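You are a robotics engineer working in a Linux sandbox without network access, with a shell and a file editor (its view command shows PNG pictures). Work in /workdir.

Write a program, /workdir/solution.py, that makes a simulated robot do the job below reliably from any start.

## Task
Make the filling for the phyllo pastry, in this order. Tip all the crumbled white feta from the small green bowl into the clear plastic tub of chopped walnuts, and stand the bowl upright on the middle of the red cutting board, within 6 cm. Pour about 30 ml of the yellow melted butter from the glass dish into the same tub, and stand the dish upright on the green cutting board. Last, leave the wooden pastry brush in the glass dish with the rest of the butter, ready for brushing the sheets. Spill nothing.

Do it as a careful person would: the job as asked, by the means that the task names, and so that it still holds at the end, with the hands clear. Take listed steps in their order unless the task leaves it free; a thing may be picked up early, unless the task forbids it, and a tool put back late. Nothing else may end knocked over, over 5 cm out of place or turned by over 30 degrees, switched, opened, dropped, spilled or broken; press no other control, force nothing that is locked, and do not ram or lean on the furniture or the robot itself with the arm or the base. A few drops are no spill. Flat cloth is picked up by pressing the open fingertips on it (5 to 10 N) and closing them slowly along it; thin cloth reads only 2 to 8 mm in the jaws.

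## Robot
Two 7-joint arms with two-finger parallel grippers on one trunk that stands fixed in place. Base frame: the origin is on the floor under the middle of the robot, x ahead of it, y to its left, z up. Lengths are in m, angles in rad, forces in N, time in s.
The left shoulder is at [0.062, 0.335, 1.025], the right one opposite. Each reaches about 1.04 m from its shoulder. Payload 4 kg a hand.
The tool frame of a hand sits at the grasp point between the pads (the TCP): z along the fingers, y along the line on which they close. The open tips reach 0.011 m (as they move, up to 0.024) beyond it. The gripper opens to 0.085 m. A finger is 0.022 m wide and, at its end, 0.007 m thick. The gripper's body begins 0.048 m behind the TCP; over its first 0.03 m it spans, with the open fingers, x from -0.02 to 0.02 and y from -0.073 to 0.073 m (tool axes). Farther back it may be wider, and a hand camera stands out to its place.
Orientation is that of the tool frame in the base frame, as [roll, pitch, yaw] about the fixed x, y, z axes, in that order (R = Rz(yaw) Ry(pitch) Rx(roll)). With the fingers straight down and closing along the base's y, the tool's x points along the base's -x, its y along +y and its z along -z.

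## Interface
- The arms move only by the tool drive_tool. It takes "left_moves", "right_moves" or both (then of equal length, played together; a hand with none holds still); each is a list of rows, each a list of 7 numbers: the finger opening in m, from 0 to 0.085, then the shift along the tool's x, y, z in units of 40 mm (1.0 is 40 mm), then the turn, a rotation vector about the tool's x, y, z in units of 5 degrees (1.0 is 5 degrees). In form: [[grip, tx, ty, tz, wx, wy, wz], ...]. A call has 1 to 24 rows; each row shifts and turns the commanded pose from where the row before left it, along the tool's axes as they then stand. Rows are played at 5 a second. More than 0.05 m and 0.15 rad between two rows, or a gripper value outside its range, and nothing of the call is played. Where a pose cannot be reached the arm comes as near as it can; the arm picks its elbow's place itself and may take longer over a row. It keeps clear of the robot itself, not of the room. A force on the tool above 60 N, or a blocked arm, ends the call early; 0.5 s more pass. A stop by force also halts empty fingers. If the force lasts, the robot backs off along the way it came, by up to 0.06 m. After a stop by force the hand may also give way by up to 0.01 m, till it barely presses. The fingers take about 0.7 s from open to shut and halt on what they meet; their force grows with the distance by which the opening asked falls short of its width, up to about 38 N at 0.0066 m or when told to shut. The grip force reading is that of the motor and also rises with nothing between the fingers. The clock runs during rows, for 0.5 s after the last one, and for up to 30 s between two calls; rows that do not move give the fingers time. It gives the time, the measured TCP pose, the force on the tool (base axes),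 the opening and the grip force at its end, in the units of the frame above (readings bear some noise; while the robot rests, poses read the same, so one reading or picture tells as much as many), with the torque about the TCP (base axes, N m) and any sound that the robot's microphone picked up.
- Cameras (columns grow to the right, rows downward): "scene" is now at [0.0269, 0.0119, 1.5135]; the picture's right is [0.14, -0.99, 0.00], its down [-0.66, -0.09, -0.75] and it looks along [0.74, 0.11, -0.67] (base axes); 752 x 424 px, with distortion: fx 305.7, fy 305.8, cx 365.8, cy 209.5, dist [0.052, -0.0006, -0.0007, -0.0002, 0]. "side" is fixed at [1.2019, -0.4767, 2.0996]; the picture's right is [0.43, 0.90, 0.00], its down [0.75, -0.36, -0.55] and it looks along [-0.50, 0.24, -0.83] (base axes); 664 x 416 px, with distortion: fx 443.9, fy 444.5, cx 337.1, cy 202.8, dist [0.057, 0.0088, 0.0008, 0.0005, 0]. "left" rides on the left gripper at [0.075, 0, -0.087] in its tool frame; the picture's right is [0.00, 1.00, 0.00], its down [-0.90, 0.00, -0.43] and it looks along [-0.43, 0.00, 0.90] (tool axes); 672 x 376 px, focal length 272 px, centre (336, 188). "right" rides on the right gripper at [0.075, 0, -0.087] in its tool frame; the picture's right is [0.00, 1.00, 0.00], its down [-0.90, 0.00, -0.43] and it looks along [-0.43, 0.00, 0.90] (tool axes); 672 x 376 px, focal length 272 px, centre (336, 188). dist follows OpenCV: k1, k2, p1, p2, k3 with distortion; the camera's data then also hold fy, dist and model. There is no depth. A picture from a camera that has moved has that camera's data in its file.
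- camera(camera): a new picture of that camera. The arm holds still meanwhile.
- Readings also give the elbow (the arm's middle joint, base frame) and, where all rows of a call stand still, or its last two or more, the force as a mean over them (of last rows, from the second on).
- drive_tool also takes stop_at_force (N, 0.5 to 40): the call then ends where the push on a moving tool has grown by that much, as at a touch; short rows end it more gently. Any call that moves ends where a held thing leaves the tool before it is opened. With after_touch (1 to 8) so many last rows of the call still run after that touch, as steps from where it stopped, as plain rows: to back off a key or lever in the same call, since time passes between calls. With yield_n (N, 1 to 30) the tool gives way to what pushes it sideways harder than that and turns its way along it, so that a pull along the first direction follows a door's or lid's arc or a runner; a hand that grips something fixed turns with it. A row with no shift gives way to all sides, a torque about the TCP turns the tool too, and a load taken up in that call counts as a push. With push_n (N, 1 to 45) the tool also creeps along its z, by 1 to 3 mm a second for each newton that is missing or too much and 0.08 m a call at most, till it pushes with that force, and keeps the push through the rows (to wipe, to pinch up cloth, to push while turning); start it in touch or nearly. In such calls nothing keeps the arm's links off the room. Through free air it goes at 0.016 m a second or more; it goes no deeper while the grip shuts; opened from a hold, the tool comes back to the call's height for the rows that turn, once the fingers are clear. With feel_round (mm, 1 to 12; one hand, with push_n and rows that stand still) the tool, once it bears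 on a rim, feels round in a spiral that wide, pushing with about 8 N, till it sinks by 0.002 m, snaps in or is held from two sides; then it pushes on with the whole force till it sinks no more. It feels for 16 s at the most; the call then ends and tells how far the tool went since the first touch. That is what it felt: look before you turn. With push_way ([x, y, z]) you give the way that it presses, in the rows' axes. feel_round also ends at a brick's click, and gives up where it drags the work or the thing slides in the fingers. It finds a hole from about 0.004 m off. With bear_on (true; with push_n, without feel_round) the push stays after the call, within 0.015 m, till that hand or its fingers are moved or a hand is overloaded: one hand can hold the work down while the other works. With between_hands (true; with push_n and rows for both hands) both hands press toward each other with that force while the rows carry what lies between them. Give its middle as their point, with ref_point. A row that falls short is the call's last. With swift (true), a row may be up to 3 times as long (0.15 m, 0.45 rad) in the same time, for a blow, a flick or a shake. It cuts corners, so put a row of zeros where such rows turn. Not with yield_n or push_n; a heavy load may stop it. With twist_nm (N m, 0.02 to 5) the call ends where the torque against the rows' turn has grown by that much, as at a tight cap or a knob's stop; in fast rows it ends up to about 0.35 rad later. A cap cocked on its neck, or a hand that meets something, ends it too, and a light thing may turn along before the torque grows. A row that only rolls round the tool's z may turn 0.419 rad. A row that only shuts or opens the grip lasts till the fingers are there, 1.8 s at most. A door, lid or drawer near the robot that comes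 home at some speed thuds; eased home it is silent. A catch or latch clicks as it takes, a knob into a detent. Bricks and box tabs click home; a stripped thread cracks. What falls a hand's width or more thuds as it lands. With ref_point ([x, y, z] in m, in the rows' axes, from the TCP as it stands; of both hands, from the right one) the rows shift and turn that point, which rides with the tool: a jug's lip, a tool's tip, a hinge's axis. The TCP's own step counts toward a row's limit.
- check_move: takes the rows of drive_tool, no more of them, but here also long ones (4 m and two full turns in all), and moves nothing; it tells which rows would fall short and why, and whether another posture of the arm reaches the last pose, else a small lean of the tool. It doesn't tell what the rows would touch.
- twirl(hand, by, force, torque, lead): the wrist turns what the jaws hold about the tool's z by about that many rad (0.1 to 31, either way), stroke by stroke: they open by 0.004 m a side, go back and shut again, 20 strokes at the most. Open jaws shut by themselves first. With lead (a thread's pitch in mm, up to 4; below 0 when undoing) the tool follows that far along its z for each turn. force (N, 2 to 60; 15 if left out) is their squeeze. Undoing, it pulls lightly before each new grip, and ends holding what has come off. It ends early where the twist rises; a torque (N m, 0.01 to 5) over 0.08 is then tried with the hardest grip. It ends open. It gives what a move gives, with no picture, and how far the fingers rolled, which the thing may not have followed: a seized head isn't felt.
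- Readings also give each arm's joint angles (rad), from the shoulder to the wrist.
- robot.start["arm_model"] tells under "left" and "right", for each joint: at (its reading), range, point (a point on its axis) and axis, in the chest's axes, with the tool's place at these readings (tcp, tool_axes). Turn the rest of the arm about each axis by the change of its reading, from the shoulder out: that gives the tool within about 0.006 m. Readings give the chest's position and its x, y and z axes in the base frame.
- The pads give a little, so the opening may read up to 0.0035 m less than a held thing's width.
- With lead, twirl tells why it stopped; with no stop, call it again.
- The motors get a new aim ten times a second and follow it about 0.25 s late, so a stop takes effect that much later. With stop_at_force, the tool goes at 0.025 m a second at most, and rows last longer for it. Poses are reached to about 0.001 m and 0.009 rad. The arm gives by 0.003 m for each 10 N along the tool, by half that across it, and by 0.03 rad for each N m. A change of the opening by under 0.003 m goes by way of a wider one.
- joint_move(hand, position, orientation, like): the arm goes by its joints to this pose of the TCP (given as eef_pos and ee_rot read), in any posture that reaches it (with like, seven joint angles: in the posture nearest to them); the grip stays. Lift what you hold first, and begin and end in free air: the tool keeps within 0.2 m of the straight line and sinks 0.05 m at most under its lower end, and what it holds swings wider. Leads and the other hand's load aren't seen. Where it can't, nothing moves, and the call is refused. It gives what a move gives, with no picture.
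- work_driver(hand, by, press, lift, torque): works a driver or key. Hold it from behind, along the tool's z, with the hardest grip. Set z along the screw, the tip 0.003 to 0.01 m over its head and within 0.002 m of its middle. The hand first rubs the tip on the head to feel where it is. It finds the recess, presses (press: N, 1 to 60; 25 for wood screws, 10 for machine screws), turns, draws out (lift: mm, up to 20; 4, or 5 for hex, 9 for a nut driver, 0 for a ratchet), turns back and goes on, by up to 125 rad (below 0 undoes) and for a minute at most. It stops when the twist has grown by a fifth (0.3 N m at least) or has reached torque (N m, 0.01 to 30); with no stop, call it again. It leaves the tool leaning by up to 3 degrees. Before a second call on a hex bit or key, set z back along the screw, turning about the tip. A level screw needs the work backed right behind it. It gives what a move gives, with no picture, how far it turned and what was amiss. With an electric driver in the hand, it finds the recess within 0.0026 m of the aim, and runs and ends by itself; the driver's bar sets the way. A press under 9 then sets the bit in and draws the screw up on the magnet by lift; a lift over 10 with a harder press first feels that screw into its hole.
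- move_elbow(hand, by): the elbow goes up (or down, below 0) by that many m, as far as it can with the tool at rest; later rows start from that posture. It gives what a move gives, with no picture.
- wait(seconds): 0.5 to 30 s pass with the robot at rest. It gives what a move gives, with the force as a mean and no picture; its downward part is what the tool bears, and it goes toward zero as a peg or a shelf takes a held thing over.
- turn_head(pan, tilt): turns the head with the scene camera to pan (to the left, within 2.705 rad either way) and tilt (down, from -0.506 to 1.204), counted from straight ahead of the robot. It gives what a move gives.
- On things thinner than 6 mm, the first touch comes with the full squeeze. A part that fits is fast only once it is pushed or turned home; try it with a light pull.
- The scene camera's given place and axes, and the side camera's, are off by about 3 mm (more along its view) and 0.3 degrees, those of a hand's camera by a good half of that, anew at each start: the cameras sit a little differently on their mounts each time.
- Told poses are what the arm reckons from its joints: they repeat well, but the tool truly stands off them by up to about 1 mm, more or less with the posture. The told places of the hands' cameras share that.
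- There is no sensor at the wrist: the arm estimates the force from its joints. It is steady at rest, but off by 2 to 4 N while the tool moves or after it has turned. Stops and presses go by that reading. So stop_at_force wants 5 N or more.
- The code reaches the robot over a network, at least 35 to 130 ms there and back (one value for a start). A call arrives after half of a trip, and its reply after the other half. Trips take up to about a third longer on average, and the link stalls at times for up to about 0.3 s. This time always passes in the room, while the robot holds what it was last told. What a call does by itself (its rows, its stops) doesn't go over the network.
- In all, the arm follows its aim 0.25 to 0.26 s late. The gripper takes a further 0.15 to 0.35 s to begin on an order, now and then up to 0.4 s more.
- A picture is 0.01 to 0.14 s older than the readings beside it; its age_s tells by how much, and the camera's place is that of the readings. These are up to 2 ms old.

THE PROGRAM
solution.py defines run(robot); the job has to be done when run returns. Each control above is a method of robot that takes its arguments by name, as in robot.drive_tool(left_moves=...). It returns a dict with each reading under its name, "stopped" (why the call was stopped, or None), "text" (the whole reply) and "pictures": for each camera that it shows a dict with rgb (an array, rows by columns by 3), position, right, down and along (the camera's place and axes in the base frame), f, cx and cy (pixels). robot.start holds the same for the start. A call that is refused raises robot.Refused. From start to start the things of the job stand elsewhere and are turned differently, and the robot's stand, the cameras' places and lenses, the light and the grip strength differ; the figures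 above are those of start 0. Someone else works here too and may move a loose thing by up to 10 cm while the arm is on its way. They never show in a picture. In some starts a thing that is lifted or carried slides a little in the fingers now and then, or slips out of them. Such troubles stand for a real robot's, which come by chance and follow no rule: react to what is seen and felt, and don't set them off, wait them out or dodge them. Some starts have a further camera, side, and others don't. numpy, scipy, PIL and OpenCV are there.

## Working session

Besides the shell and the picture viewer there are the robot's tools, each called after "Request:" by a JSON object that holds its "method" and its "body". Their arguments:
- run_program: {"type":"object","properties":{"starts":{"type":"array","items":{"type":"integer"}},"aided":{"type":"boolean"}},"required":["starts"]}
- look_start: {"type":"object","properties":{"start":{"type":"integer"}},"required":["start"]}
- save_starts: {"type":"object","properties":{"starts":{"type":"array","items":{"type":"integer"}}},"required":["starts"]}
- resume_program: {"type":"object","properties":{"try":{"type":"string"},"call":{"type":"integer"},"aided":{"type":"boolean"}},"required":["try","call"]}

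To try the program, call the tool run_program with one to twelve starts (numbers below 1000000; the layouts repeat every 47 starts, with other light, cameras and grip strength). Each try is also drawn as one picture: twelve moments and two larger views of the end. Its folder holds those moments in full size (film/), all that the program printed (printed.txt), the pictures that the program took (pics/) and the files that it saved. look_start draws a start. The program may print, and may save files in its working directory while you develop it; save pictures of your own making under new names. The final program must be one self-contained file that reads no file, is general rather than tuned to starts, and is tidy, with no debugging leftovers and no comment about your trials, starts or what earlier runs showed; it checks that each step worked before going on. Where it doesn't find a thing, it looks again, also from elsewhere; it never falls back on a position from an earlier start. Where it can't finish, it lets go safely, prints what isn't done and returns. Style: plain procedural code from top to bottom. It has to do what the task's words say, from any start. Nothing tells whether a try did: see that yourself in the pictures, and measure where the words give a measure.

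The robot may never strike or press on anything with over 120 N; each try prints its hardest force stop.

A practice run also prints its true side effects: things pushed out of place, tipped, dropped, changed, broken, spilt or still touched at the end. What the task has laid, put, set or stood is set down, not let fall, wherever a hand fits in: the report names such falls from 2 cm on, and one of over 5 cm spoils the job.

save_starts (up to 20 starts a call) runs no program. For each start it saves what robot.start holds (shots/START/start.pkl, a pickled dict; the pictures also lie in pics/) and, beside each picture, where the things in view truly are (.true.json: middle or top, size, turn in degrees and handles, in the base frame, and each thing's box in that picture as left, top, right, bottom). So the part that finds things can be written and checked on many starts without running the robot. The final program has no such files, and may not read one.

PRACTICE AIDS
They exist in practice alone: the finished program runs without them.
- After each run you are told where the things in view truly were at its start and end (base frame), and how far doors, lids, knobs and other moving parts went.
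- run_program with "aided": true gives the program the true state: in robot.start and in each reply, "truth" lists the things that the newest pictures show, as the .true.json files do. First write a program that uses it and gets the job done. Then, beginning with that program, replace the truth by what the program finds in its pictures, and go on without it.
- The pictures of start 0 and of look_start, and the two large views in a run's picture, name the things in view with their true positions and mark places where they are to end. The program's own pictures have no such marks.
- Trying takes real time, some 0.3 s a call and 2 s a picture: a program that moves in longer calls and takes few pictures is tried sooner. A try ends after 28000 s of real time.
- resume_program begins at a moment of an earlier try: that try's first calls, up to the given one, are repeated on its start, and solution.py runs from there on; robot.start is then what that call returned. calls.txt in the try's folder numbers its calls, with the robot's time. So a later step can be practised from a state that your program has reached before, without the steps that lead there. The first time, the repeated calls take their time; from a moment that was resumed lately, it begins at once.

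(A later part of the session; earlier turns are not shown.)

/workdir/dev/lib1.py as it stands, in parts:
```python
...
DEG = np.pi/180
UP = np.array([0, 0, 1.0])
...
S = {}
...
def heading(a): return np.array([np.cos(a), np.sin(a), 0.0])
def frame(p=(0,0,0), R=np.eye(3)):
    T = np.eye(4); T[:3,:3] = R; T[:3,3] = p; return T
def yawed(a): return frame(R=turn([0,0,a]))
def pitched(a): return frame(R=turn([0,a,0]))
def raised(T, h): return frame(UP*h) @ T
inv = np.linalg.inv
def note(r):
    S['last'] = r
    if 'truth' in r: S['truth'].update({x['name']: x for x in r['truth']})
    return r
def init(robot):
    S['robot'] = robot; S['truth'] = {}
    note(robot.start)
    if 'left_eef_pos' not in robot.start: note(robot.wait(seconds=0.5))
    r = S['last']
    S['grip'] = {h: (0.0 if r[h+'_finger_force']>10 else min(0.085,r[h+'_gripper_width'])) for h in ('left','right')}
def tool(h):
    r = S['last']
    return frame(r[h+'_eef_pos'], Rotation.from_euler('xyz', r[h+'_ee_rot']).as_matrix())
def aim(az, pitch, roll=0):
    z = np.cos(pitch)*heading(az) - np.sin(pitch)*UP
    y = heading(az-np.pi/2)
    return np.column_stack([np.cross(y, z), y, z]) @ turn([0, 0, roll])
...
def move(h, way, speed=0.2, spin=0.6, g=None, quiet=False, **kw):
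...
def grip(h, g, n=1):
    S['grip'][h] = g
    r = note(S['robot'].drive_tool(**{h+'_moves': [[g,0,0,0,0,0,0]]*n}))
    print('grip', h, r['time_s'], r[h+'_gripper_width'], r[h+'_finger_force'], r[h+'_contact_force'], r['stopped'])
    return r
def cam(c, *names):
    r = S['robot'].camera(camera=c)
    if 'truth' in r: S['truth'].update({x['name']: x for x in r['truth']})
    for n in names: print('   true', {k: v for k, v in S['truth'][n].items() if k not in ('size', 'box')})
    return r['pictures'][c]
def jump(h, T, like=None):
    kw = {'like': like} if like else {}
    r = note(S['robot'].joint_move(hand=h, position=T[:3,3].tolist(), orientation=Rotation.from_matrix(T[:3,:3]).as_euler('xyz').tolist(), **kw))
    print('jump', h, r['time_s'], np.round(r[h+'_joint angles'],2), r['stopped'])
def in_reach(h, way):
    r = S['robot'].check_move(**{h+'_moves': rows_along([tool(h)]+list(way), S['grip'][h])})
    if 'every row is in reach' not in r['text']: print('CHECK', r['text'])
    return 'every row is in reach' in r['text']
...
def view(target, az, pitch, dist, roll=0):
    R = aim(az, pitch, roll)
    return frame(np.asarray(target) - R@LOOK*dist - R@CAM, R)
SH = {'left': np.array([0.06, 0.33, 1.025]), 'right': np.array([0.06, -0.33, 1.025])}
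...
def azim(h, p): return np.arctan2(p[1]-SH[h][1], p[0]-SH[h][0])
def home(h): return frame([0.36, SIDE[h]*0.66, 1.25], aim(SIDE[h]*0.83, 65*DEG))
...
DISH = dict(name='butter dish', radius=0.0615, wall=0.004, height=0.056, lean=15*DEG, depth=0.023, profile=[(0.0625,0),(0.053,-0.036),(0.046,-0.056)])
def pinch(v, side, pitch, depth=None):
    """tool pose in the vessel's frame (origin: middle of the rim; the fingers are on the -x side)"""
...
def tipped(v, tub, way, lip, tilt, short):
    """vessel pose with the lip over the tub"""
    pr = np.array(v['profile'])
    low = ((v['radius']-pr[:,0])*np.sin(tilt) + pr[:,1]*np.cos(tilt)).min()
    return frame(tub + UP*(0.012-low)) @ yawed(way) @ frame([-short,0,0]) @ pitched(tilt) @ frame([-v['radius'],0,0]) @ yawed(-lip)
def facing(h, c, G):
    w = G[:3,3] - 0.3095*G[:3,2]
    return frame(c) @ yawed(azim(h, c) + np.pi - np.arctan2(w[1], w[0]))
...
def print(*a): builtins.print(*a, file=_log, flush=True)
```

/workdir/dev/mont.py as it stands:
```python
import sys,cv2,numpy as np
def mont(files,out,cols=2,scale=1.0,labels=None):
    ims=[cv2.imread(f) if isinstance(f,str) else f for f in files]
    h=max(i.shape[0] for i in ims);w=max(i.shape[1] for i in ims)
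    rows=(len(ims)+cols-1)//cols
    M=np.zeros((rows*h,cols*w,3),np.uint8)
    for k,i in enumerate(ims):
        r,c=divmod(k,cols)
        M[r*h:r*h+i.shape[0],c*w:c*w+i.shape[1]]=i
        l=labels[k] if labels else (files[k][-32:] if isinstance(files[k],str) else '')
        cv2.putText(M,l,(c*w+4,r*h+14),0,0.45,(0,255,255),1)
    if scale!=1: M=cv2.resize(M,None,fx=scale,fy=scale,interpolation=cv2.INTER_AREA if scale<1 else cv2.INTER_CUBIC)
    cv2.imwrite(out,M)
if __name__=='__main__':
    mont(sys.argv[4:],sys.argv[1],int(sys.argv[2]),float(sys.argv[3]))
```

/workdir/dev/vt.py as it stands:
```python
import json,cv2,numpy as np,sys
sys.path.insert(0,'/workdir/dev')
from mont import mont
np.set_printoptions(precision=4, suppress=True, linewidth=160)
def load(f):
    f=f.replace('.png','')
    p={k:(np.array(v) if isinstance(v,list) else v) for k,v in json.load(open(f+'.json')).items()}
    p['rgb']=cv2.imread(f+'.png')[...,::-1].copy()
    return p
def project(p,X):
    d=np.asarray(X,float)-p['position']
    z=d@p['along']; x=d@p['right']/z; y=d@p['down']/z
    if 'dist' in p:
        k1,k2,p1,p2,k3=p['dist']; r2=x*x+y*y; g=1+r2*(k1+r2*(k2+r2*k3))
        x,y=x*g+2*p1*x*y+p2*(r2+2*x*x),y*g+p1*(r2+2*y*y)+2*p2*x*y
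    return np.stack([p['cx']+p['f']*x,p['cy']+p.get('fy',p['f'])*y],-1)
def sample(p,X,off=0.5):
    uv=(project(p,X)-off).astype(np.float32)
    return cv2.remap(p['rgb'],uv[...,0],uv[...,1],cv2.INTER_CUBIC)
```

```bash
cd /workdir && df -h . | tail -1 && cat > dev/e5.py <<'E'
META = []
def shot(c, tag):
    cam(c); META.append(dict(cam=c, tag=tag, truth=dict(S['truth']), tool={h: tool(h) for h in SH}, t=S['last']['time_s']))
    pickle.dump(META, open('meta.pkl','wb'))
def tr(h, n):
    t = S['truth'][n]; r = S['last']
    print('    t', r['time_s'], t['centre'], 'in tool', np.round((inv(tool(h)) @ [*t['centre'],1])[:3]*1000), 'tilt', t['tilt'], t['foot_top_z'], 'w', r[h+'_gripper_width'], 'Fz', r[h+'_contact_force'][2], set(t)-{'name','centre','size','yaw','tilt','foot_top_z','box'} or '')
def run(robot):
    init(robot)
    T = S['truth']
    rim = lambda n: np.array([*T[n]['centre'][:2], T[n]['foot_top_z'][1]])
    h = 'left'; v = DISH; n = v['name']
    c = rim(n); tub = rim('deli tub')
    jump('right', view(tub+UP*0.04, azim('right', tub), 25*DEG, 0.33), [-0.6,0.3,0,1.6,0,0.3,0])
    jump(h, view(c, azim(h, c), 35*DEG, 0.22), [0,0.6,0,1.2,0,0.5,0]); shot(h, 'dish0')
    c = rim(n)
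    side = 1
    G = pinch(v, side, 45*DEG, 0.033)
    g = facing(h, c, G) @ G
    pre = g @ frame([0.02,0,-0.055])
    if not in_reach(h, [pre, g]): return
    move(h, [pre], g=0.026); shot(h, 'pre')
    move(h, [g], speed=0.08)
    grip(h, 0); shot(h, 'gripped')
    move(h, [raised(g, 0.03), frame(-0.05*heading(azim(h,c))) @ raised(g, 0.11)], speed=0.1); tr(h, n)
    lip = side*25*DEG
    way = -135*DEG
    tub = rim('deli tub')
    P = lambda a: tipped(v, tub, way, lip, a*DEG, 0.005) @ G
    if not in_reach(h, [P(a) for a in range(0, 51, 10)]): return
    move(h, [raised(P(0), 0.01)], speed=0.15); shot(h, 'a0'); shot('right', 'a0')
    for a in (15, 26, 31, 34, 37, 40):
        move(h, [P(a)], spin=0.1, quiet=True); note(robot.wait(seconds=1.0)); shot(h, 'a%d' % a); shot('right', 'a%d' % a); tr(h, n)
    for k in (2, 6):
        note(robot.wait(seconds=k)); shot(h, 'a40+'); shot('right', 'a40+')
    for a in (26, 0):
        move(h, [P(a)], spin=0.2, quiet=True); note(robot.wait(seconds=1.0)); shot(h, 'b%d' % a); shot('right', 'b%d' % a); tr(h, n)
    move('right', [home('right')], speed=0.24, spin=0.7)
    c = np.array(T['green cutting board']['top']) + UP*v['height']
    g = facing(h, c, G) @ G
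    move(h, [raised(g, 0.09), raised(g, 0.01)], speed=0.15)
    r = move(h, [raised(g, -0.006)], speed=0.01, stop_at_force=5); tr(h, n)
    grip(h, 0.026); tr(h, n)
    move(h, [g @ frame([0.02,0,-0.055]), view(c, azim(h, c), 35*DEG, 0.22)], speed=0.1); shot(h, 'dish1')
    # brush
    n = 'pastry brush'
    B = frame(T[n]['centre']) @ yawed(T[n]['yaw']*DEG)
    flip = 0 if np.cos(T[n]['yaw']*DEG - azim(h, B[:3,3])) > 0 else np.pi
    G = frame([-0.06, 0, -0.005+0.002+0.024], aim(flip, 90*DEG))
    move(h, [raised(tool(h), 0.08), raised(B @ G, 0.17)], g=0.045); shot(h, 'brush'); shot('scene', 'brush')
    B = frame(T[n]['centre']) @ yawed(T[n]['yaw']*DEG)
    move(h, [raised(B @ G, 0.04)]); shot(h, 'brushpre')
    move(h, [B @ G], speed=0.05); tr(h, n)
    grip(h, 0); tr(h, n)
    move(h, [raised(B @ G, 0.15)], speed=0.1); tr(h, n); shot(h, 'brushheld')
    c = rim(v['name'])
    u = azim(h, c) + flip
    slope = np.arctan2(0.050, 0.0615+0.035)
    E = frame(c) @ yawed(u) @ frame([0.035, 0, -0.050+0.002]) @ pitched(slope) @ frame([-0.115, 0, 0.005])
    move(h, [raised(E @ G, 0.08)]); tr(h, n); shot(h, 'over')
    move(h, [raised(E @ G, 0.01)], speed=0.08); tr(h, n)
    move(h, [E @ G], speed=0.02); tr(h, n); shot(h, 'laid'); shot('side', 'laid')
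    grip(h, 0.045); tr(h, n)
    move(h, [E @ G @ frame([0,0,-0.1])], speed=0.1); tr(h, n); shot(h, 'left')
    note(robot.wait(seconds=3)); tr(h, n)
E
cat dev/lib1.py dev/e5.py > solution.py
```

```text
/dev/vda        252G  1.7G   80G   2% /
```

Request:
{"method": "run_program", "body": {"starts": [3,16,22], "aided": true}}

```text
start 3: the program ran to its end; ended at 122 s after 77 calls; force stops 0; side effects: none; picture: runs/010_start3/film.png
truly, at the start (base frame, m): pinch bowl middle [0.822, -0.243, 0.968], turned -1.0 degrees; deli tub middle [0.452, 0.204, 0.982], turned 90.0 degrees; red cutting board top [0.474, -0.089, 0.952], turned 82.0 degrees; butter dish middle [0.8, 0.027, 0.968], turned -180.0 degrees; green cutting board top [0.603, 0.565, 0.956], turned 90.0 degrees; pastry brush middle [0.445, -0.053, 0.957], turned -153.0 degrees; rear right hob knob middle [0.529, 0.333, 0.956], turned to 0.0 degrees (shut 0.0, open 240.0); serving spoon middle [0.588, -0.384, 0.95], turned -17.0 degrees; cutting board middle [0.474, -0.069, 0.946], turned 82.0 degrees
truly, at the end (base frame, m): pinch bowl middle [0.822, -0.243, 0.968], turned -1.0 degrees; deli tub middle [0.452, 0.204, 0.982], turned 90.0 degrees; red cutting board top [0.474, -0.089, 0.952], turned 82.0 degrees; butter dish middle [0.602, 0.566, 0.984], turned -132.0 degrees; green cutting board top [0.603, 0.565, 0.956], turned 90.0 degrees; pastry brush middle [0.66, 0.591, 1.021], turned -157.0 degrees; cutting board middle [0.603, 0.577, 0.95], turned 91.0 degrees; rear left hob knob middle [0.614, 0.334, 0.956], turned to 0.0 degrees (shut 0.0, open 240.0); front left hob knob middle [0.745, 0.333, 0.956], turned to 0.0 degrees (shut 0.0, open 240.0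); rear right hob knob middle [0.529, 0.333, 0.956], turned to 0.0 degrees (shut 0.0, open 240.0); front right hob knob middle [0.824, 0.332, 0.956], turned to 0.0 degrees (shut 0.0, open 240.0); plastic wrapper middle [0.512, 0.945, 0.951], its own corners [[0.618, 0.891, 0.945], [0.643, 1.001, 0.944], [0.402, 1.011, 0.94], [0.39, 0.876, 0.94]], 70% lying open
truly, parts that move: rear right hob knob turns from 0 (shut) to 240 (open) degrees: 0 at the start, 0 to 0 on the way, 0 at the end; rear left hob knob turns from 0 (shut) to 240 (open) degrees: 0 at the start, 0 to 0 on the way, 0 at the end; front left hob knob turns from 0 (shut) to 240 (open) degrees: 0 at the start, 0 to 0 on the way, 0 at the end; front right hob knob turns from 0 (shut) to 240 (open) degrees: 0 at the start, 0 to 0 on the way, 0 at the end

start 16: the program ran to its end; ended at 123 s after 78 calls; force stops 0; side effects: none; picture: runs/010_start16/film.png
truly, at the start (base frame, m): pinch bowl middle [0.956, -0.206, 0.968], turned -75.0 degrees; deli tub middle [0.451, 0.257, 0.982], turned -33.0 degrees; red cutting board top [0.574, -0.089, 0.952], turned 82.0 degrees; butter dish middle [0.971, 0.082, 0.968], turned -73.0 degrees; green cutting board top [0.703, 0.565, 0.956], turned 90.0 degrees; pastry brush middle [0.507, -0.057, 0.957], turned 68.0 degrees; serving spoon middle [0.688, -0.384, 0.95], turned -17.0 degrees; cutting board middle [0.574, -0.069, 0.946], turned 82.0 degrees; cutlery drawer middle [0.564, -0.47, 0.783], slid to 0.0 (shut 0.0, open 0.32)
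truly, at the end (base frame, m): pinch bowl middle [0.956, -0.206, 0.968], turned -75.0 degrees; deli tub middle [0.451, 0.257, 0.982], turned -33.0 degrees; red cutting board top [0.574, -0.089, 0.952], turned 82.0 degrees; butter dish middle [0.707, 0.569, 0.984], turned -39.0 degrees; green cutting board top [0.703, 0.565, 0.956], turned 90.0 degrees; pastry brush middle [0.76, 0.587, 1.017], turned -160.0 degrees; cutting board middle [0.703, 0.577, 0.95], turned 91.0 degrees; rear left hob knob middle [0.714, 0.334, 0.956], turned to 0.0 degrees (shut 0.0, open 240.0); front left hob knob middle [0.845, 0.333, 0.956], turned to 0.0 degrees (shut 0.0, open 240.0); rear right hob knob middle [0.629, 0.333, 0.956], turned to 0.0 degrees (shut 0.0, open 240.0); front right hob knob middle [0.924, 0.332, 0.956], turned to 0.0 degrees (shut 0.0, open 240.0); plastic wrapper middle [0.612, 0.945, 0.951], its own corners [[0.718, 0.891, 0.945], [0.743, 1.001, 0.944], [0.502, 1.011, 0.94], [0.49, 0.876, 0.94]], 70% lying open
truly, parts that move: cutlery drawer slides from 0 (shut) to 320 (open) mm: 0 at the start, 0 to 0 on the way, 0 at the end; rear right hob knob turns from 0 (shut) to 240 (open) degrees: 0 at the start, 0 to 0 on the way, 0 at the end; front right hob knob turns from 0 (shut) to 240 (open) degrees: 0 at the start, 0 to 0 on the way, 0 at the end; front left hob knob turns from 0 (shut) to 240 (open) degrees: 0 at the start, 0 to 0 on the way, 0 at the end; rear left hob knob turns from 0 (shut) to 240 (open) degrees: 0 at the start, 0 to 0 on the way, 0 at the end

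start 22: the program crashed; ended at 0 s after 1 calls; force stops 0; side effects: none; picture: runs/010_start22/film.png
truly, at the start (base frame, m): pinch bowl middle [0.933, -0.028, 0.968], turned 84.0 degrees; deli tub middle [0.386, 0.345, 0.982], turned 93.0 degrees; red cutting board top [0.524, -0.039, 0.952], turned 82.0 degrees; butter dish middle [0.885, 0.176, 0.968], turned -3.0 degrees; green cutting board top [0.653, 0.615, 0.956], turned 90.0 degrees; pastry brush middle [0.577, -0.005, 0.957], turned -179.0 degrees; serving spoon middle [0.638, -0.334, 0.95], turned -17.0 degrees; cutlery drawer middle [0.514, -0.42, 0.783], slid to 0.0 (shut 0.0, open 0.32); cutting board middle [0.524, -0.019, 0.946], turned 82.0 degrees
truly, at the end (base frame, m): pinch bowl middle [0.933, -0.028, 0.968], turned 84.0 degrees; deli tub middle [0.386, 0.345, 0.982], turned 93.0 degrees; red cutting board top [0.524, -0.039, 0.952], turned 82.0 degrees; butter dish middle [0.885, 0.176, 0.968], turned -3.0 degrees; green cutting board top [0.653, 0.615, 0.956], turned 90.0 degrees; pastry brush middle [0.577, -0.005, 0.957], turned -179.0 degrees; serving spoon middle [0.638, -0.334, 0.95], turned -17.0 degrees; cutlery drawer middle [0.514, -0.42, 0.783], slid to 0.0 (shut 0.0, open 0.32); cutting board middle [0.524, -0.019, 0.946], turned 82.0 degrees
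truly, parts that move: cutlery drawer slides from 0 (shut) to 320 (open) mm: 0 at the start, 0 to 0 on the way, 0 at the end
Traceback (most recent call last):
  File "solution.py", line 135, in run
    jump('right', view(tub+UP*0.04, azim('right', tub), 25*DEG, 0.33), [-0.6,0.3,0,1.6,0,0.3,0])
    ~~~~^^^^^^^^^^^^^^^^^^^^^^^^^^^^^^^^^^^^^^^^^^^^^^^^^^^^^^^^^^^^^^^^^^^^^^^^^^^^^^^^^^^^^^^^
  File "solution.py", line 85, in jump
    r = note(S['robot'].joint_move(hand=h, position=T[:3,3].tolist(), orientation=Rotation.from_matrix(T[:3,:3]).as_euler('xyz').tolist(), **kw))
             ~~~~~~~~~~~~~~~~~~~~~^^^^^^^^^^^^^^^^^^^^^^^^^^^^^^^^^^^^^^^^^^^^^^^^^^^^^^^^^^^^^^^^^^^^^^^^^^^^^^^^^^^^^^^^^^^^^^^^^^^^^^^^^^^^^^
Refused: it found no way there; nothing moved
```

```bash
cd /workdir; cat runs/010_start3/log.txt; for s in 16 22; do echo; grep -E "CHECK|EXTRA|STOP" runs/010_start$s/log.txt; tail -7 runs/010_start$s/log.txt; done
```

```text
jump right 10.3 [ 0.33 -0.21 -0.46  2.05 -0.92  0.23  0.89] None
jump left 19.4 [ 0.3   0.47 -0.12  1.59  0.36  0.13 -0.32] None
go left t 21.7 [0.7656, 0.0939, 1.0388] err 0.8 0.29 q [ 0.5  0.6  0.2  1.4  0.2  0.4 -0.7] F [2.4, -0.4, 3.4] w 0.0259
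go left t 23.8 [0.7929, 0.0816, 0.9886] err 1.2 0.29 q [ 0.5  0.7  0.2  1.4  0.2  0.3 -0.7] F [0.8, -1.3, 3.4] w 0.0259
grip left 25.1 0.0089 21.6 [0.8, -1.7, 4.1] None
go left t 27.8 [0.7459, 0.101, 1.0977] err 0.4 0.45 q [ 0.5  0.5  0.2  1.4  0.2  0.5 -0.7] F [1.1, -0.8, -0.7] w 0.0084
    t 27.8 [0.754, 0.047, 1.075] in tool [-23.  47.  28.] tilt 3 [1.044, 1.105] w 0.0084 Fz -0.7 
go left t 31.4 [0.5493, 0.2729, 1.0947] err 1.1 0.44 q [-0.9  0.8 -1.2  1.4 -0.1  1.3  1.1] F [0.6, -0.9, 1.0] w 0.0084
    t 37.1 [0.505, 0.255, 1.072] in tool [-23.  46.  29.] tilt 17 [1.022, 1.123] w 0.0084 Fz 0.4 
    t 42.0 [0.505, 0.256, 1.08] in tool [-23.  46.  28.] tilt 28 [1.016, 1.143] w 0.0084 Fz 0.4 
    t 46.0 [0.506, 0.257, 1.081] in tool [-23.  46.  29.] tilt 33 [1.013, 1.15] w 0.0084 Fz -0.3 
    t 49.7 [0.505, 0.255, 1.083] in tool [-22.  46.  29.] tilt 36 [1.012, 1.155] w 0.0084 Fz 0.0 
    t 53.2 [0.505, 0.255, 1.084] in tool [-22.  46.  29.] tilt 39 [1.011, 1.158] w 0.0084 Fz -0.1 
    t 56.8 [0.504, 0.254, 1.085] in tool [-22.  47.  29.] tilt 42 [1.009, 1.161] w 0.0084 Fz 0.9 
    t 70.6 [0.506, 0.256, 1.079] in tool [-22.  46.  29.] tilt 28 [1.015, 1.143] w 0.0084 Fz 0.7 
    t 76.0 [0.501, 0.25, 1.062] in tool [-22.  46.  29.] tilt 2 [1.031, 1.092] w 0.0084 Fz 2.5 
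go right t 80.5 [0.3585, -0.6606, 1.2472] err 3.2 0.36 q [-0.6  0.   0.2  1.3 -0.   1.4  0. ] F [1.0, 2.6, 1.8] w 0.0852
go left t 86.3 [0.5568, 0.5978, 1.0147] err 1.3 0.49 q [-0.1  0.3  0.4  2.   0.7  0.1 -1.2] F [1.1, -0.4, 1.2] w 0.0084
EXTRA {'stopped in row 10 (left hand)': "the force on the tool changed by as much as was asked; the commanded pose now lies on the row's line, as far along as the tool got"}
STOPPED stopped in row 10 (left hand): the force on the tool changed by as much as was asked; the commanded pose now lies on the row's line, as far along as the tool got
go left t 88.9 [0.5571, 0.5983, 1.0064] err 8.4 0.78 q [-0.   0.3  0.5  2.1  0.7  0.  -1.2] F [0.7, -0.7, -0.4] w 0.0084
    t 88.9 [0.602, 0.566, 0.985] in tool [-22.  47.  28.] tilt 1 [0.955, 1.014] w 0.0084 Fz -0.4 
grip left 90.0 0.0259 0.1 [0.7, -0.2, -1.8] None
    t 90.0 [0.602, 0.566, 0.984] in tool [-22.  47.  28.] tilt 0 [0.956, 1.012] w 0.0259 Fz -1.8 
go left t 92.8 [0.5291, 0.5329, 1.0924] err 0.5 0.41 q [-0.1 -0.   0.3  2.2  0.9  0.  -0.9] F [0.0, 1.0, -1.8] w 0.0259
go left t 97.5 [0.5, -0.0254, 1.1488] err 1.8 0.27 q [ 0.7  0.7  0.   0.5 -0.   1.9 -1.2] F [0.8, -0.2, 1.7] w 0.0449
go left t 99.7 [0.4989, -0.0266, 1.0178] err 1.0 0.19 q [ 0.7  0.6  0.   1.  -0.   1.5 -1.1] F [1.5, -0.3, 1.0] w 0.0449
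go left t 101.8 [0.4987, -0.0256, 0.9777] err 0.4 0.15 q [ 0.7  0.7  0.   1.1 -0.   1.4 -1.1] F [0.6, -0.5, 0.9] w 0.0449
    t 101.8 [0.445, -0.053, 0.957] in tool [-60.   0.  21.] tilt 0 [0.951, 0.964] w 0.0449 Fz 0.9 
grip left 103.5 0.0211 21.9 [0.5, -0.8, 0.4] None
    t 103.5 [0.445, -0.053, 0.958] in tool [-60.   0.  20.] tilt 0 [0.951, 0.964] w 0.0211 Fz 0.4 
go left t 106.2 [0.498, -0.0263, 1.1283] err 0.8 0.07 q [ 0.7  0.7  0.   0.6 -0.   1.8 -1.1] F [0.7, 0.2, 0.2] w 0.0211
    t 106.2 [0.444, -0.053, 1.107] in tool [-60.  -1.  21.] tilt 0 [1.101, 1.114] w 0.0211 Fz 0.2 
go left t 110.9 [0.7006, 0.61, 1.1481] err 1.2 0.15 q [-0.4  0.6  0.1  0.8 -0.1  1.3  0. ] F [1.0, 0.6, -0.2] w 0.0211
    t 110.9 [0.66, 0.593, 1.102] in tool [-60.  -1.  21.] tilt 27 [1.044, 1.16] w 0.0211 Fz -0.2 
go left t 113.2 [0.7014, 0.609, 1.078] err 0.5 0.25 q [-0.3  0.6  0.1  1.  -0.1  1.   0.1] F [1.5, -1.1, -0.1] w 0.0211
    t 113.2 [0.661, 0.592, 1.032] in tool [-60.  -1.  20.] tilt 27 [0.974, 1.09] w 0.0211 Fz -0.1 
go left t 115.0 [0.701, 0.6092, 1.0676] err 0.4 0.38 q [-0.3  0.6  0.1  1.  -0.1  1.   0.1] F [0.9, -0.4, 0.4] w 0.0211
    t 115.0 [0.66, 0.592, 1.022] in tool [-60.  -1.  20.] tilt 27 [0.964, 1.079] w 0.0211 Fz 0.4 
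grip left 116.3 0.0451 0.0 [1.2, -0.1, 0.5] None
    t 116.3 [0.66, 0.591, 1.021] in tool [-61.   0.  21.] tilt 27 [0.963, 1.079] w 0.0451 Fz 0.5 
go left t 118.5 [0.6588, 0.5914, 1.1568] err 0.8 0.32 q [-0.3  0.5  0.1  1.  -0.1  1.2  0.1] F [0.5, -0.1, -0.8] w 0.0451
    t 118.5 [0.66, 0.591, 1.021] in tool [-62.   1. 121.] tilt 27 [0.963, 1.079] w 0.0451 Fz -0.8 
    t 122.2 [0.66, 0.591, 1.021] in tool [-62.   1. 121.] tilt 27 [0.963, 1.079] w 0.0451 Fz -1.1 

EXTRA {'stopped in row 8 (left hand)': "the force on the tool changed by as much as was asked; the commanded pose now lies on the row's line, as far along as the tool got"}
STOPPED stopped in row 8 (left hand): the force on the tool changed by as much as was asked; the commanded pose now lies on the row's line, as far along as the tool got
EXTRA {'left hand out of reach, approached as far as the arm can': 'row 14 (row 14: joint 6 at its end (1 is at the shoulder); short by 0.015 m and 0.052 rad)'}
EXTRA {'left hand out of reach, approached as far as the arm can': 'row 11 (row 11: joint 6 at its end (1 is at the shoulder); short by 0.006 m and 0.0 rad)'}
EXTRA {'left hand out of reach, approached as far as the arm can': 'row 21 (row 21: joint 4 at its end (1 is at the shoulder); short by 0.018 m and 0.052 rad)'}
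go left t 115.3 [0.8031, 0.6035, 1.0672] err 0.8 0.47 q [-0.3  1.   0.5  0.3 -0.4  1.4  0.1] F [-1.8, -2.2, -1.8] w 0.0208
    t 115.3 [0.756, 0.585, 1.038] in tool [-58.   1.   3.] tilt 11 [1.01, 1.065] w 0.0208 Fz -1.8 
grip left 117.0 0.0452 0.1 [-1.5, -0.9, -2.3] None
    t 117.0 [0.76, 0.587, 1.017] in tool [-65.   0.  24.] tilt 0 [1.011, 1.022] w 0.0452 Fz -2.3 
go left t 119.4 [0.7605, 0.5873, 1.1561] err 0.4 0.50 q [-0.3  0.8  0.5  0.3 -0.4  1.5  0.1] F [-0.5, 0.4, -1.0] w 0.0452
    t 119.4 [0.76, 0.587, 1.017] in tool [-65.  -0. 123.] tilt 0 [1.011, 1.022] w 0.0452 Fz -1.0 
    t 123.1 [0.76, 0.587, 1.017] in tool [-65.  -0. 123.] tilt 0 [1.011, 1.022] w 0.0452 Fz -0.7 
```

```bash
cd /workdir && grep -E "^    t|grip" runs/010_start16/log.txt | cut -c1-110; cat > dev/rm.py <<'E'
import pickle,glob,os
from vt import *
def shots(run):
    M=pickle.load(open(run+'/meta.pkl','rb'))
    fs=[f for f in sorted(glob.glob(run+'/pics/*.png')) if not os.path.basename(f).startswith('000')]
    assert len(fs)==len(M),(len(fs),len(M))
    for m,f in zip(M,fs):
        assert m['cam'] in f
        m['file']=f
    return M
E
cd dev; python3 -c "
from rm import *
M=shots('../runs/010_start3')
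sel=[m for m in M if (m['cam'],m['tag']) in [('left','a0'),('left','a26'),('left','a31'),('left','a34'),('left','a40'),('left','b26'),('right','a31'),('right','a40'),('left','brushheld'),('left','laid'),('side','laid'),('left','dish1')]]
mont([m['file'] for m in sel],'m1.png',3,0.85,[m['cam']+m['tag'] for m in sel])
"
```

```text
grip left 20.5 0.0092 24.7 [-0.3, 2.8, 3.1] None
    t 23.2 [0.923, 0.096, 1.074] in tool [-23.  47.  29.] tilt 4 [1.041, 1.106] w 0.0084 Fz -1.8 
    t 33.0 [0.504, 0.308, 1.072] in tool [-23.  46.  29.] tilt 18 [1.022, 1.121] w 0.0084 Fz -0.8 
    t 38.0 [0.504, 0.309, 1.079] in tool [-23.  47.  29.] tilt 29 [1.018, 1.14] w 0.0084 Fz -1.4 
    t 42.0 [0.504, 0.309, 1.081] in tool [-23.  47.  29.] tilt 34 [1.014, 1.147] w 0.0084 Fz -2.1 
    t 45.5 [0.505, 0.309, 1.083] in tool [-23.  46.  29.] tilt 37 [1.014, 1.151] w 0.0084 Fz -1.2 
    t 49.1 [0.504, 0.309, 1.084] in tool [-23.  46.  29.] tilt 39 [1.013, 1.154] w 0.0084 Fz -2.6 
    t 53.0 [0.504, 0.308, 1.085] in tool [-23.  46.  29.] tilt 43 [1.011, 1.158] w 0.0084 Fz -1.3 
    t 67.0 [0.505, 0.309, 1.078] in tool [-23.  47.  29.] tilt 29 [1.016, 1.14] w 0.0084 Fz -0.8 
    t 72.4 [0.499, 0.304, 1.06] in tool [-23.  46.  29.] tilt 3 [1.028, 1.092] w 0.0084 Fz -1.8 
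    t 84.6 [0.703, 0.565, 0.985] in tool [-24.  47.  29.] tilt 2 [0.955, 1.016] w 0.0084 Fz -2.8 
grip left 85.8 0.026 0.0 [-2.6, 1.1, -1.6] None
    t 85.8 [0.702, 0.566, 0.984] in tool [-24.  46.  29.] tilt 0 [0.956, 1.012] w 0.026 Fz -1.6 
    t 100.4 [0.507, -0.057, 0.957] in tool [-60.   1.  20.] tilt 0 [0.951, 0.964] w 0.0448 Fz -0.4 
grip left 102.4 0.0212 24.8 [-1.7, -1.0, -0.6] None
    t 102.4 [0.507, -0.057, 0.958] in tool [-60.   0.  20.] tilt 0 [0.951, 0.964] w 0.0212 Fz -0.6 
    t 105.3 [0.505, -0.055, 1.102] in tool [-61.   1.  20.] tilt 1 [1.095, 1.108] w 0.0212 Fz 0.1 
    t 111.0 [0.739, 0.553, 1.099] in tool [-60.   0.  20.] tilt 27 [1.041, 1.156] w 0.0212 Fz -0.3 
    t 113.5 [0.757, 0.585, 1.044] in tool [-59.   1.   7.] tilt 14 [1.011, 1.078] w 0.0212 Fz 0.7 
    t 115.3 [0.756, 0.585, 1.038] in tool [-58.   1.   3.] tilt 11 [1.01, 1.065] w 0.0208 Fz -1.8 
grip left 117.0 0.0452 0.1 [-1.5, -0.9, -2.3] None
    t 117.0 [0.76, 0.587, 1.017] in tool [-65.   0.  24.] tilt 0 [1.011, 1.022] w 0.0452 Fz -2.3 
    t 119.4 [0.76, 0.587, 1.017] in tool [-65.  -0. 123.] tilt 0 [1.011, 1.022] w 0.0452 Fz -1.0 
    t 123.1 [0.76, 0.587, 1.017] in tool [-65.  -0. 123.] tilt 0 [1.011, 1.022] w 0.0452 Fz -0.7 
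```

View /workdir/dev/m1.png

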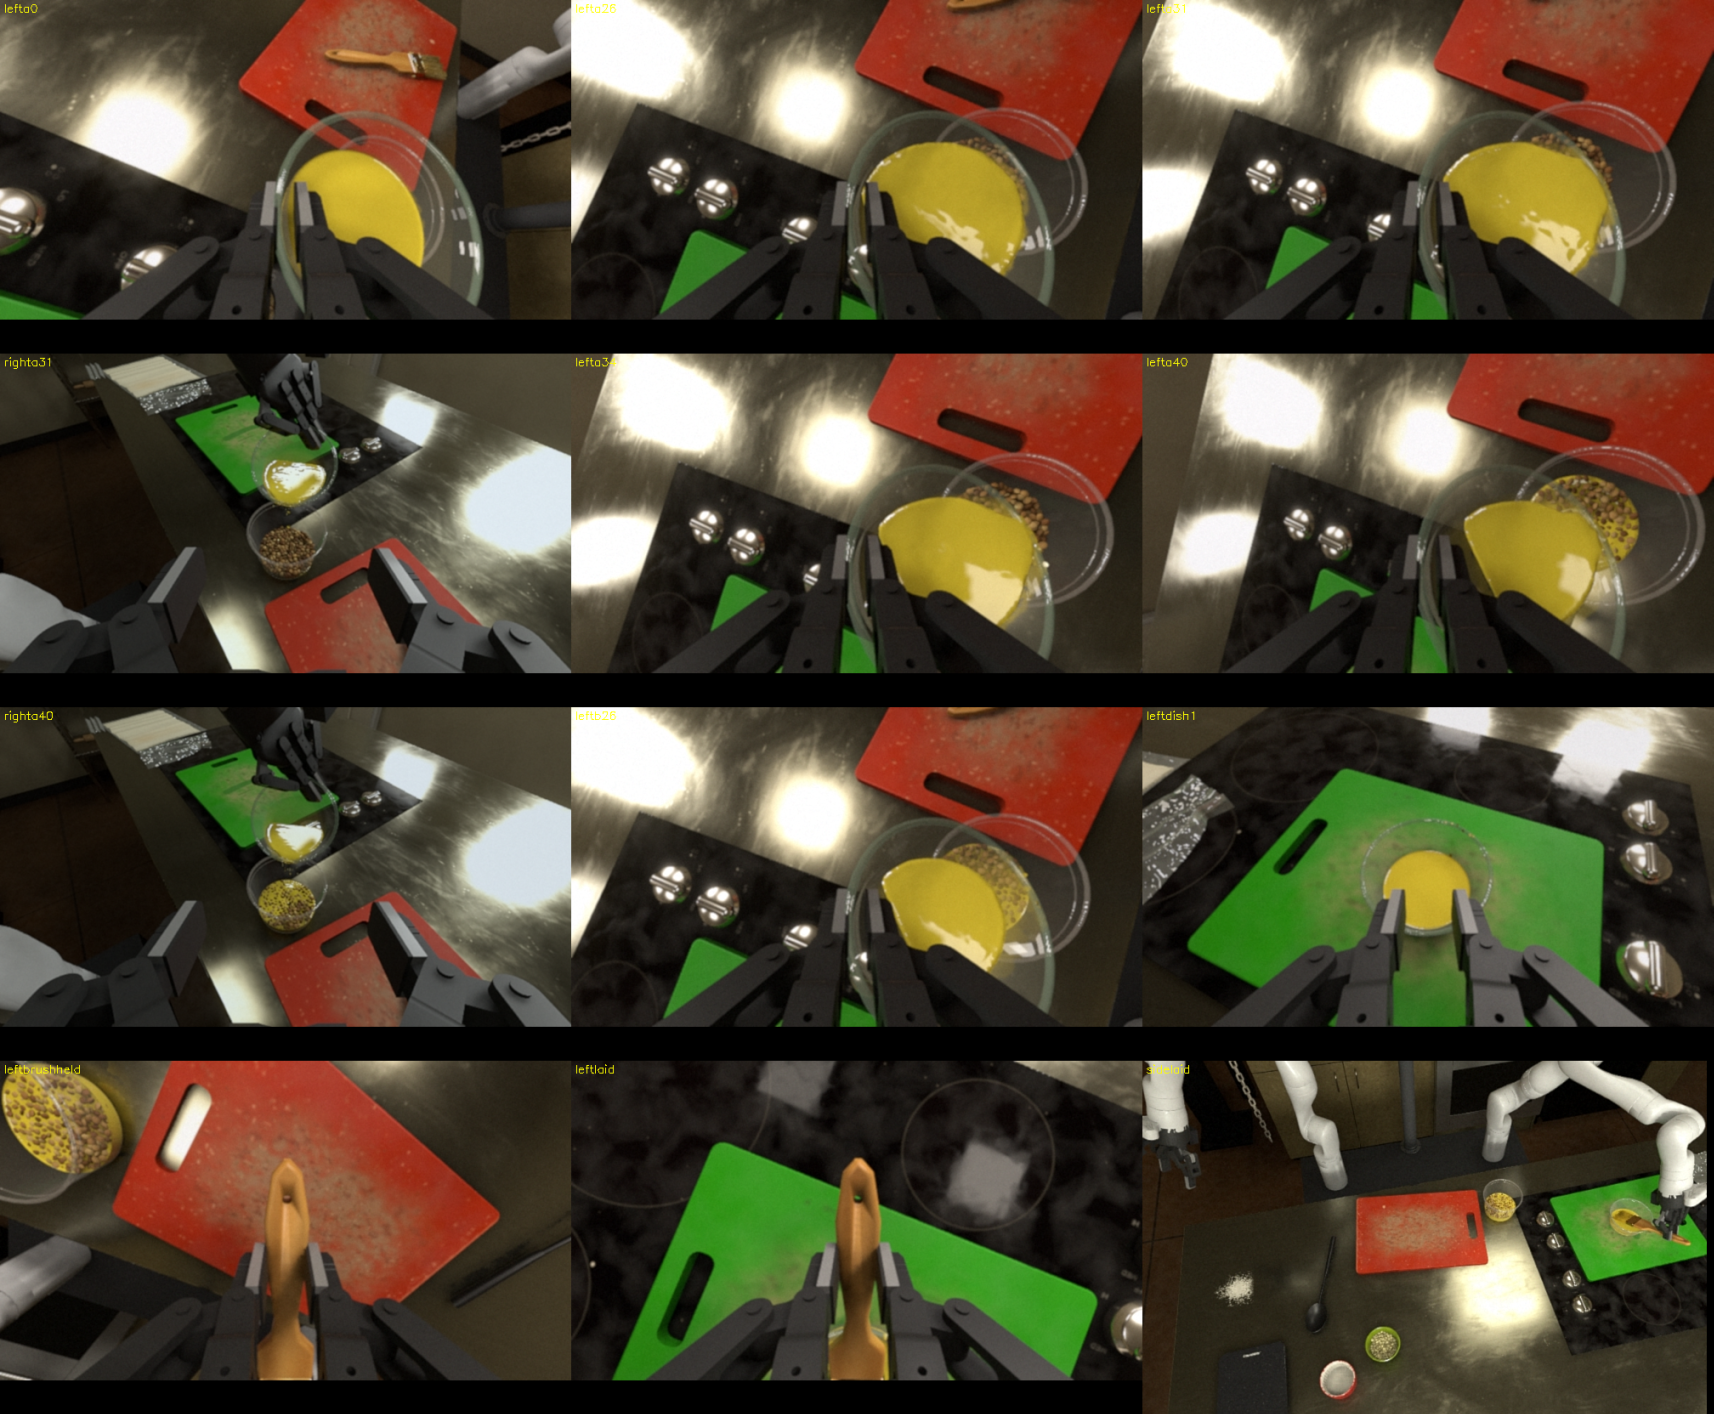

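```bash
cd /workdir/dev; python3 -c "
from rm import *
M=shots('../runs/010_start16')
sel=[m for m in M if m['cam']=='left' and m['tag'][0] in 'ab' and m['tag'][1]!='r']
mont([cv2.imread(m['file'])[110:376,310:610] for m in sel],'m1.png',4,1.35,[m['cam']+m['tag'] for m in sel])
"
```

```text
(no output)
```

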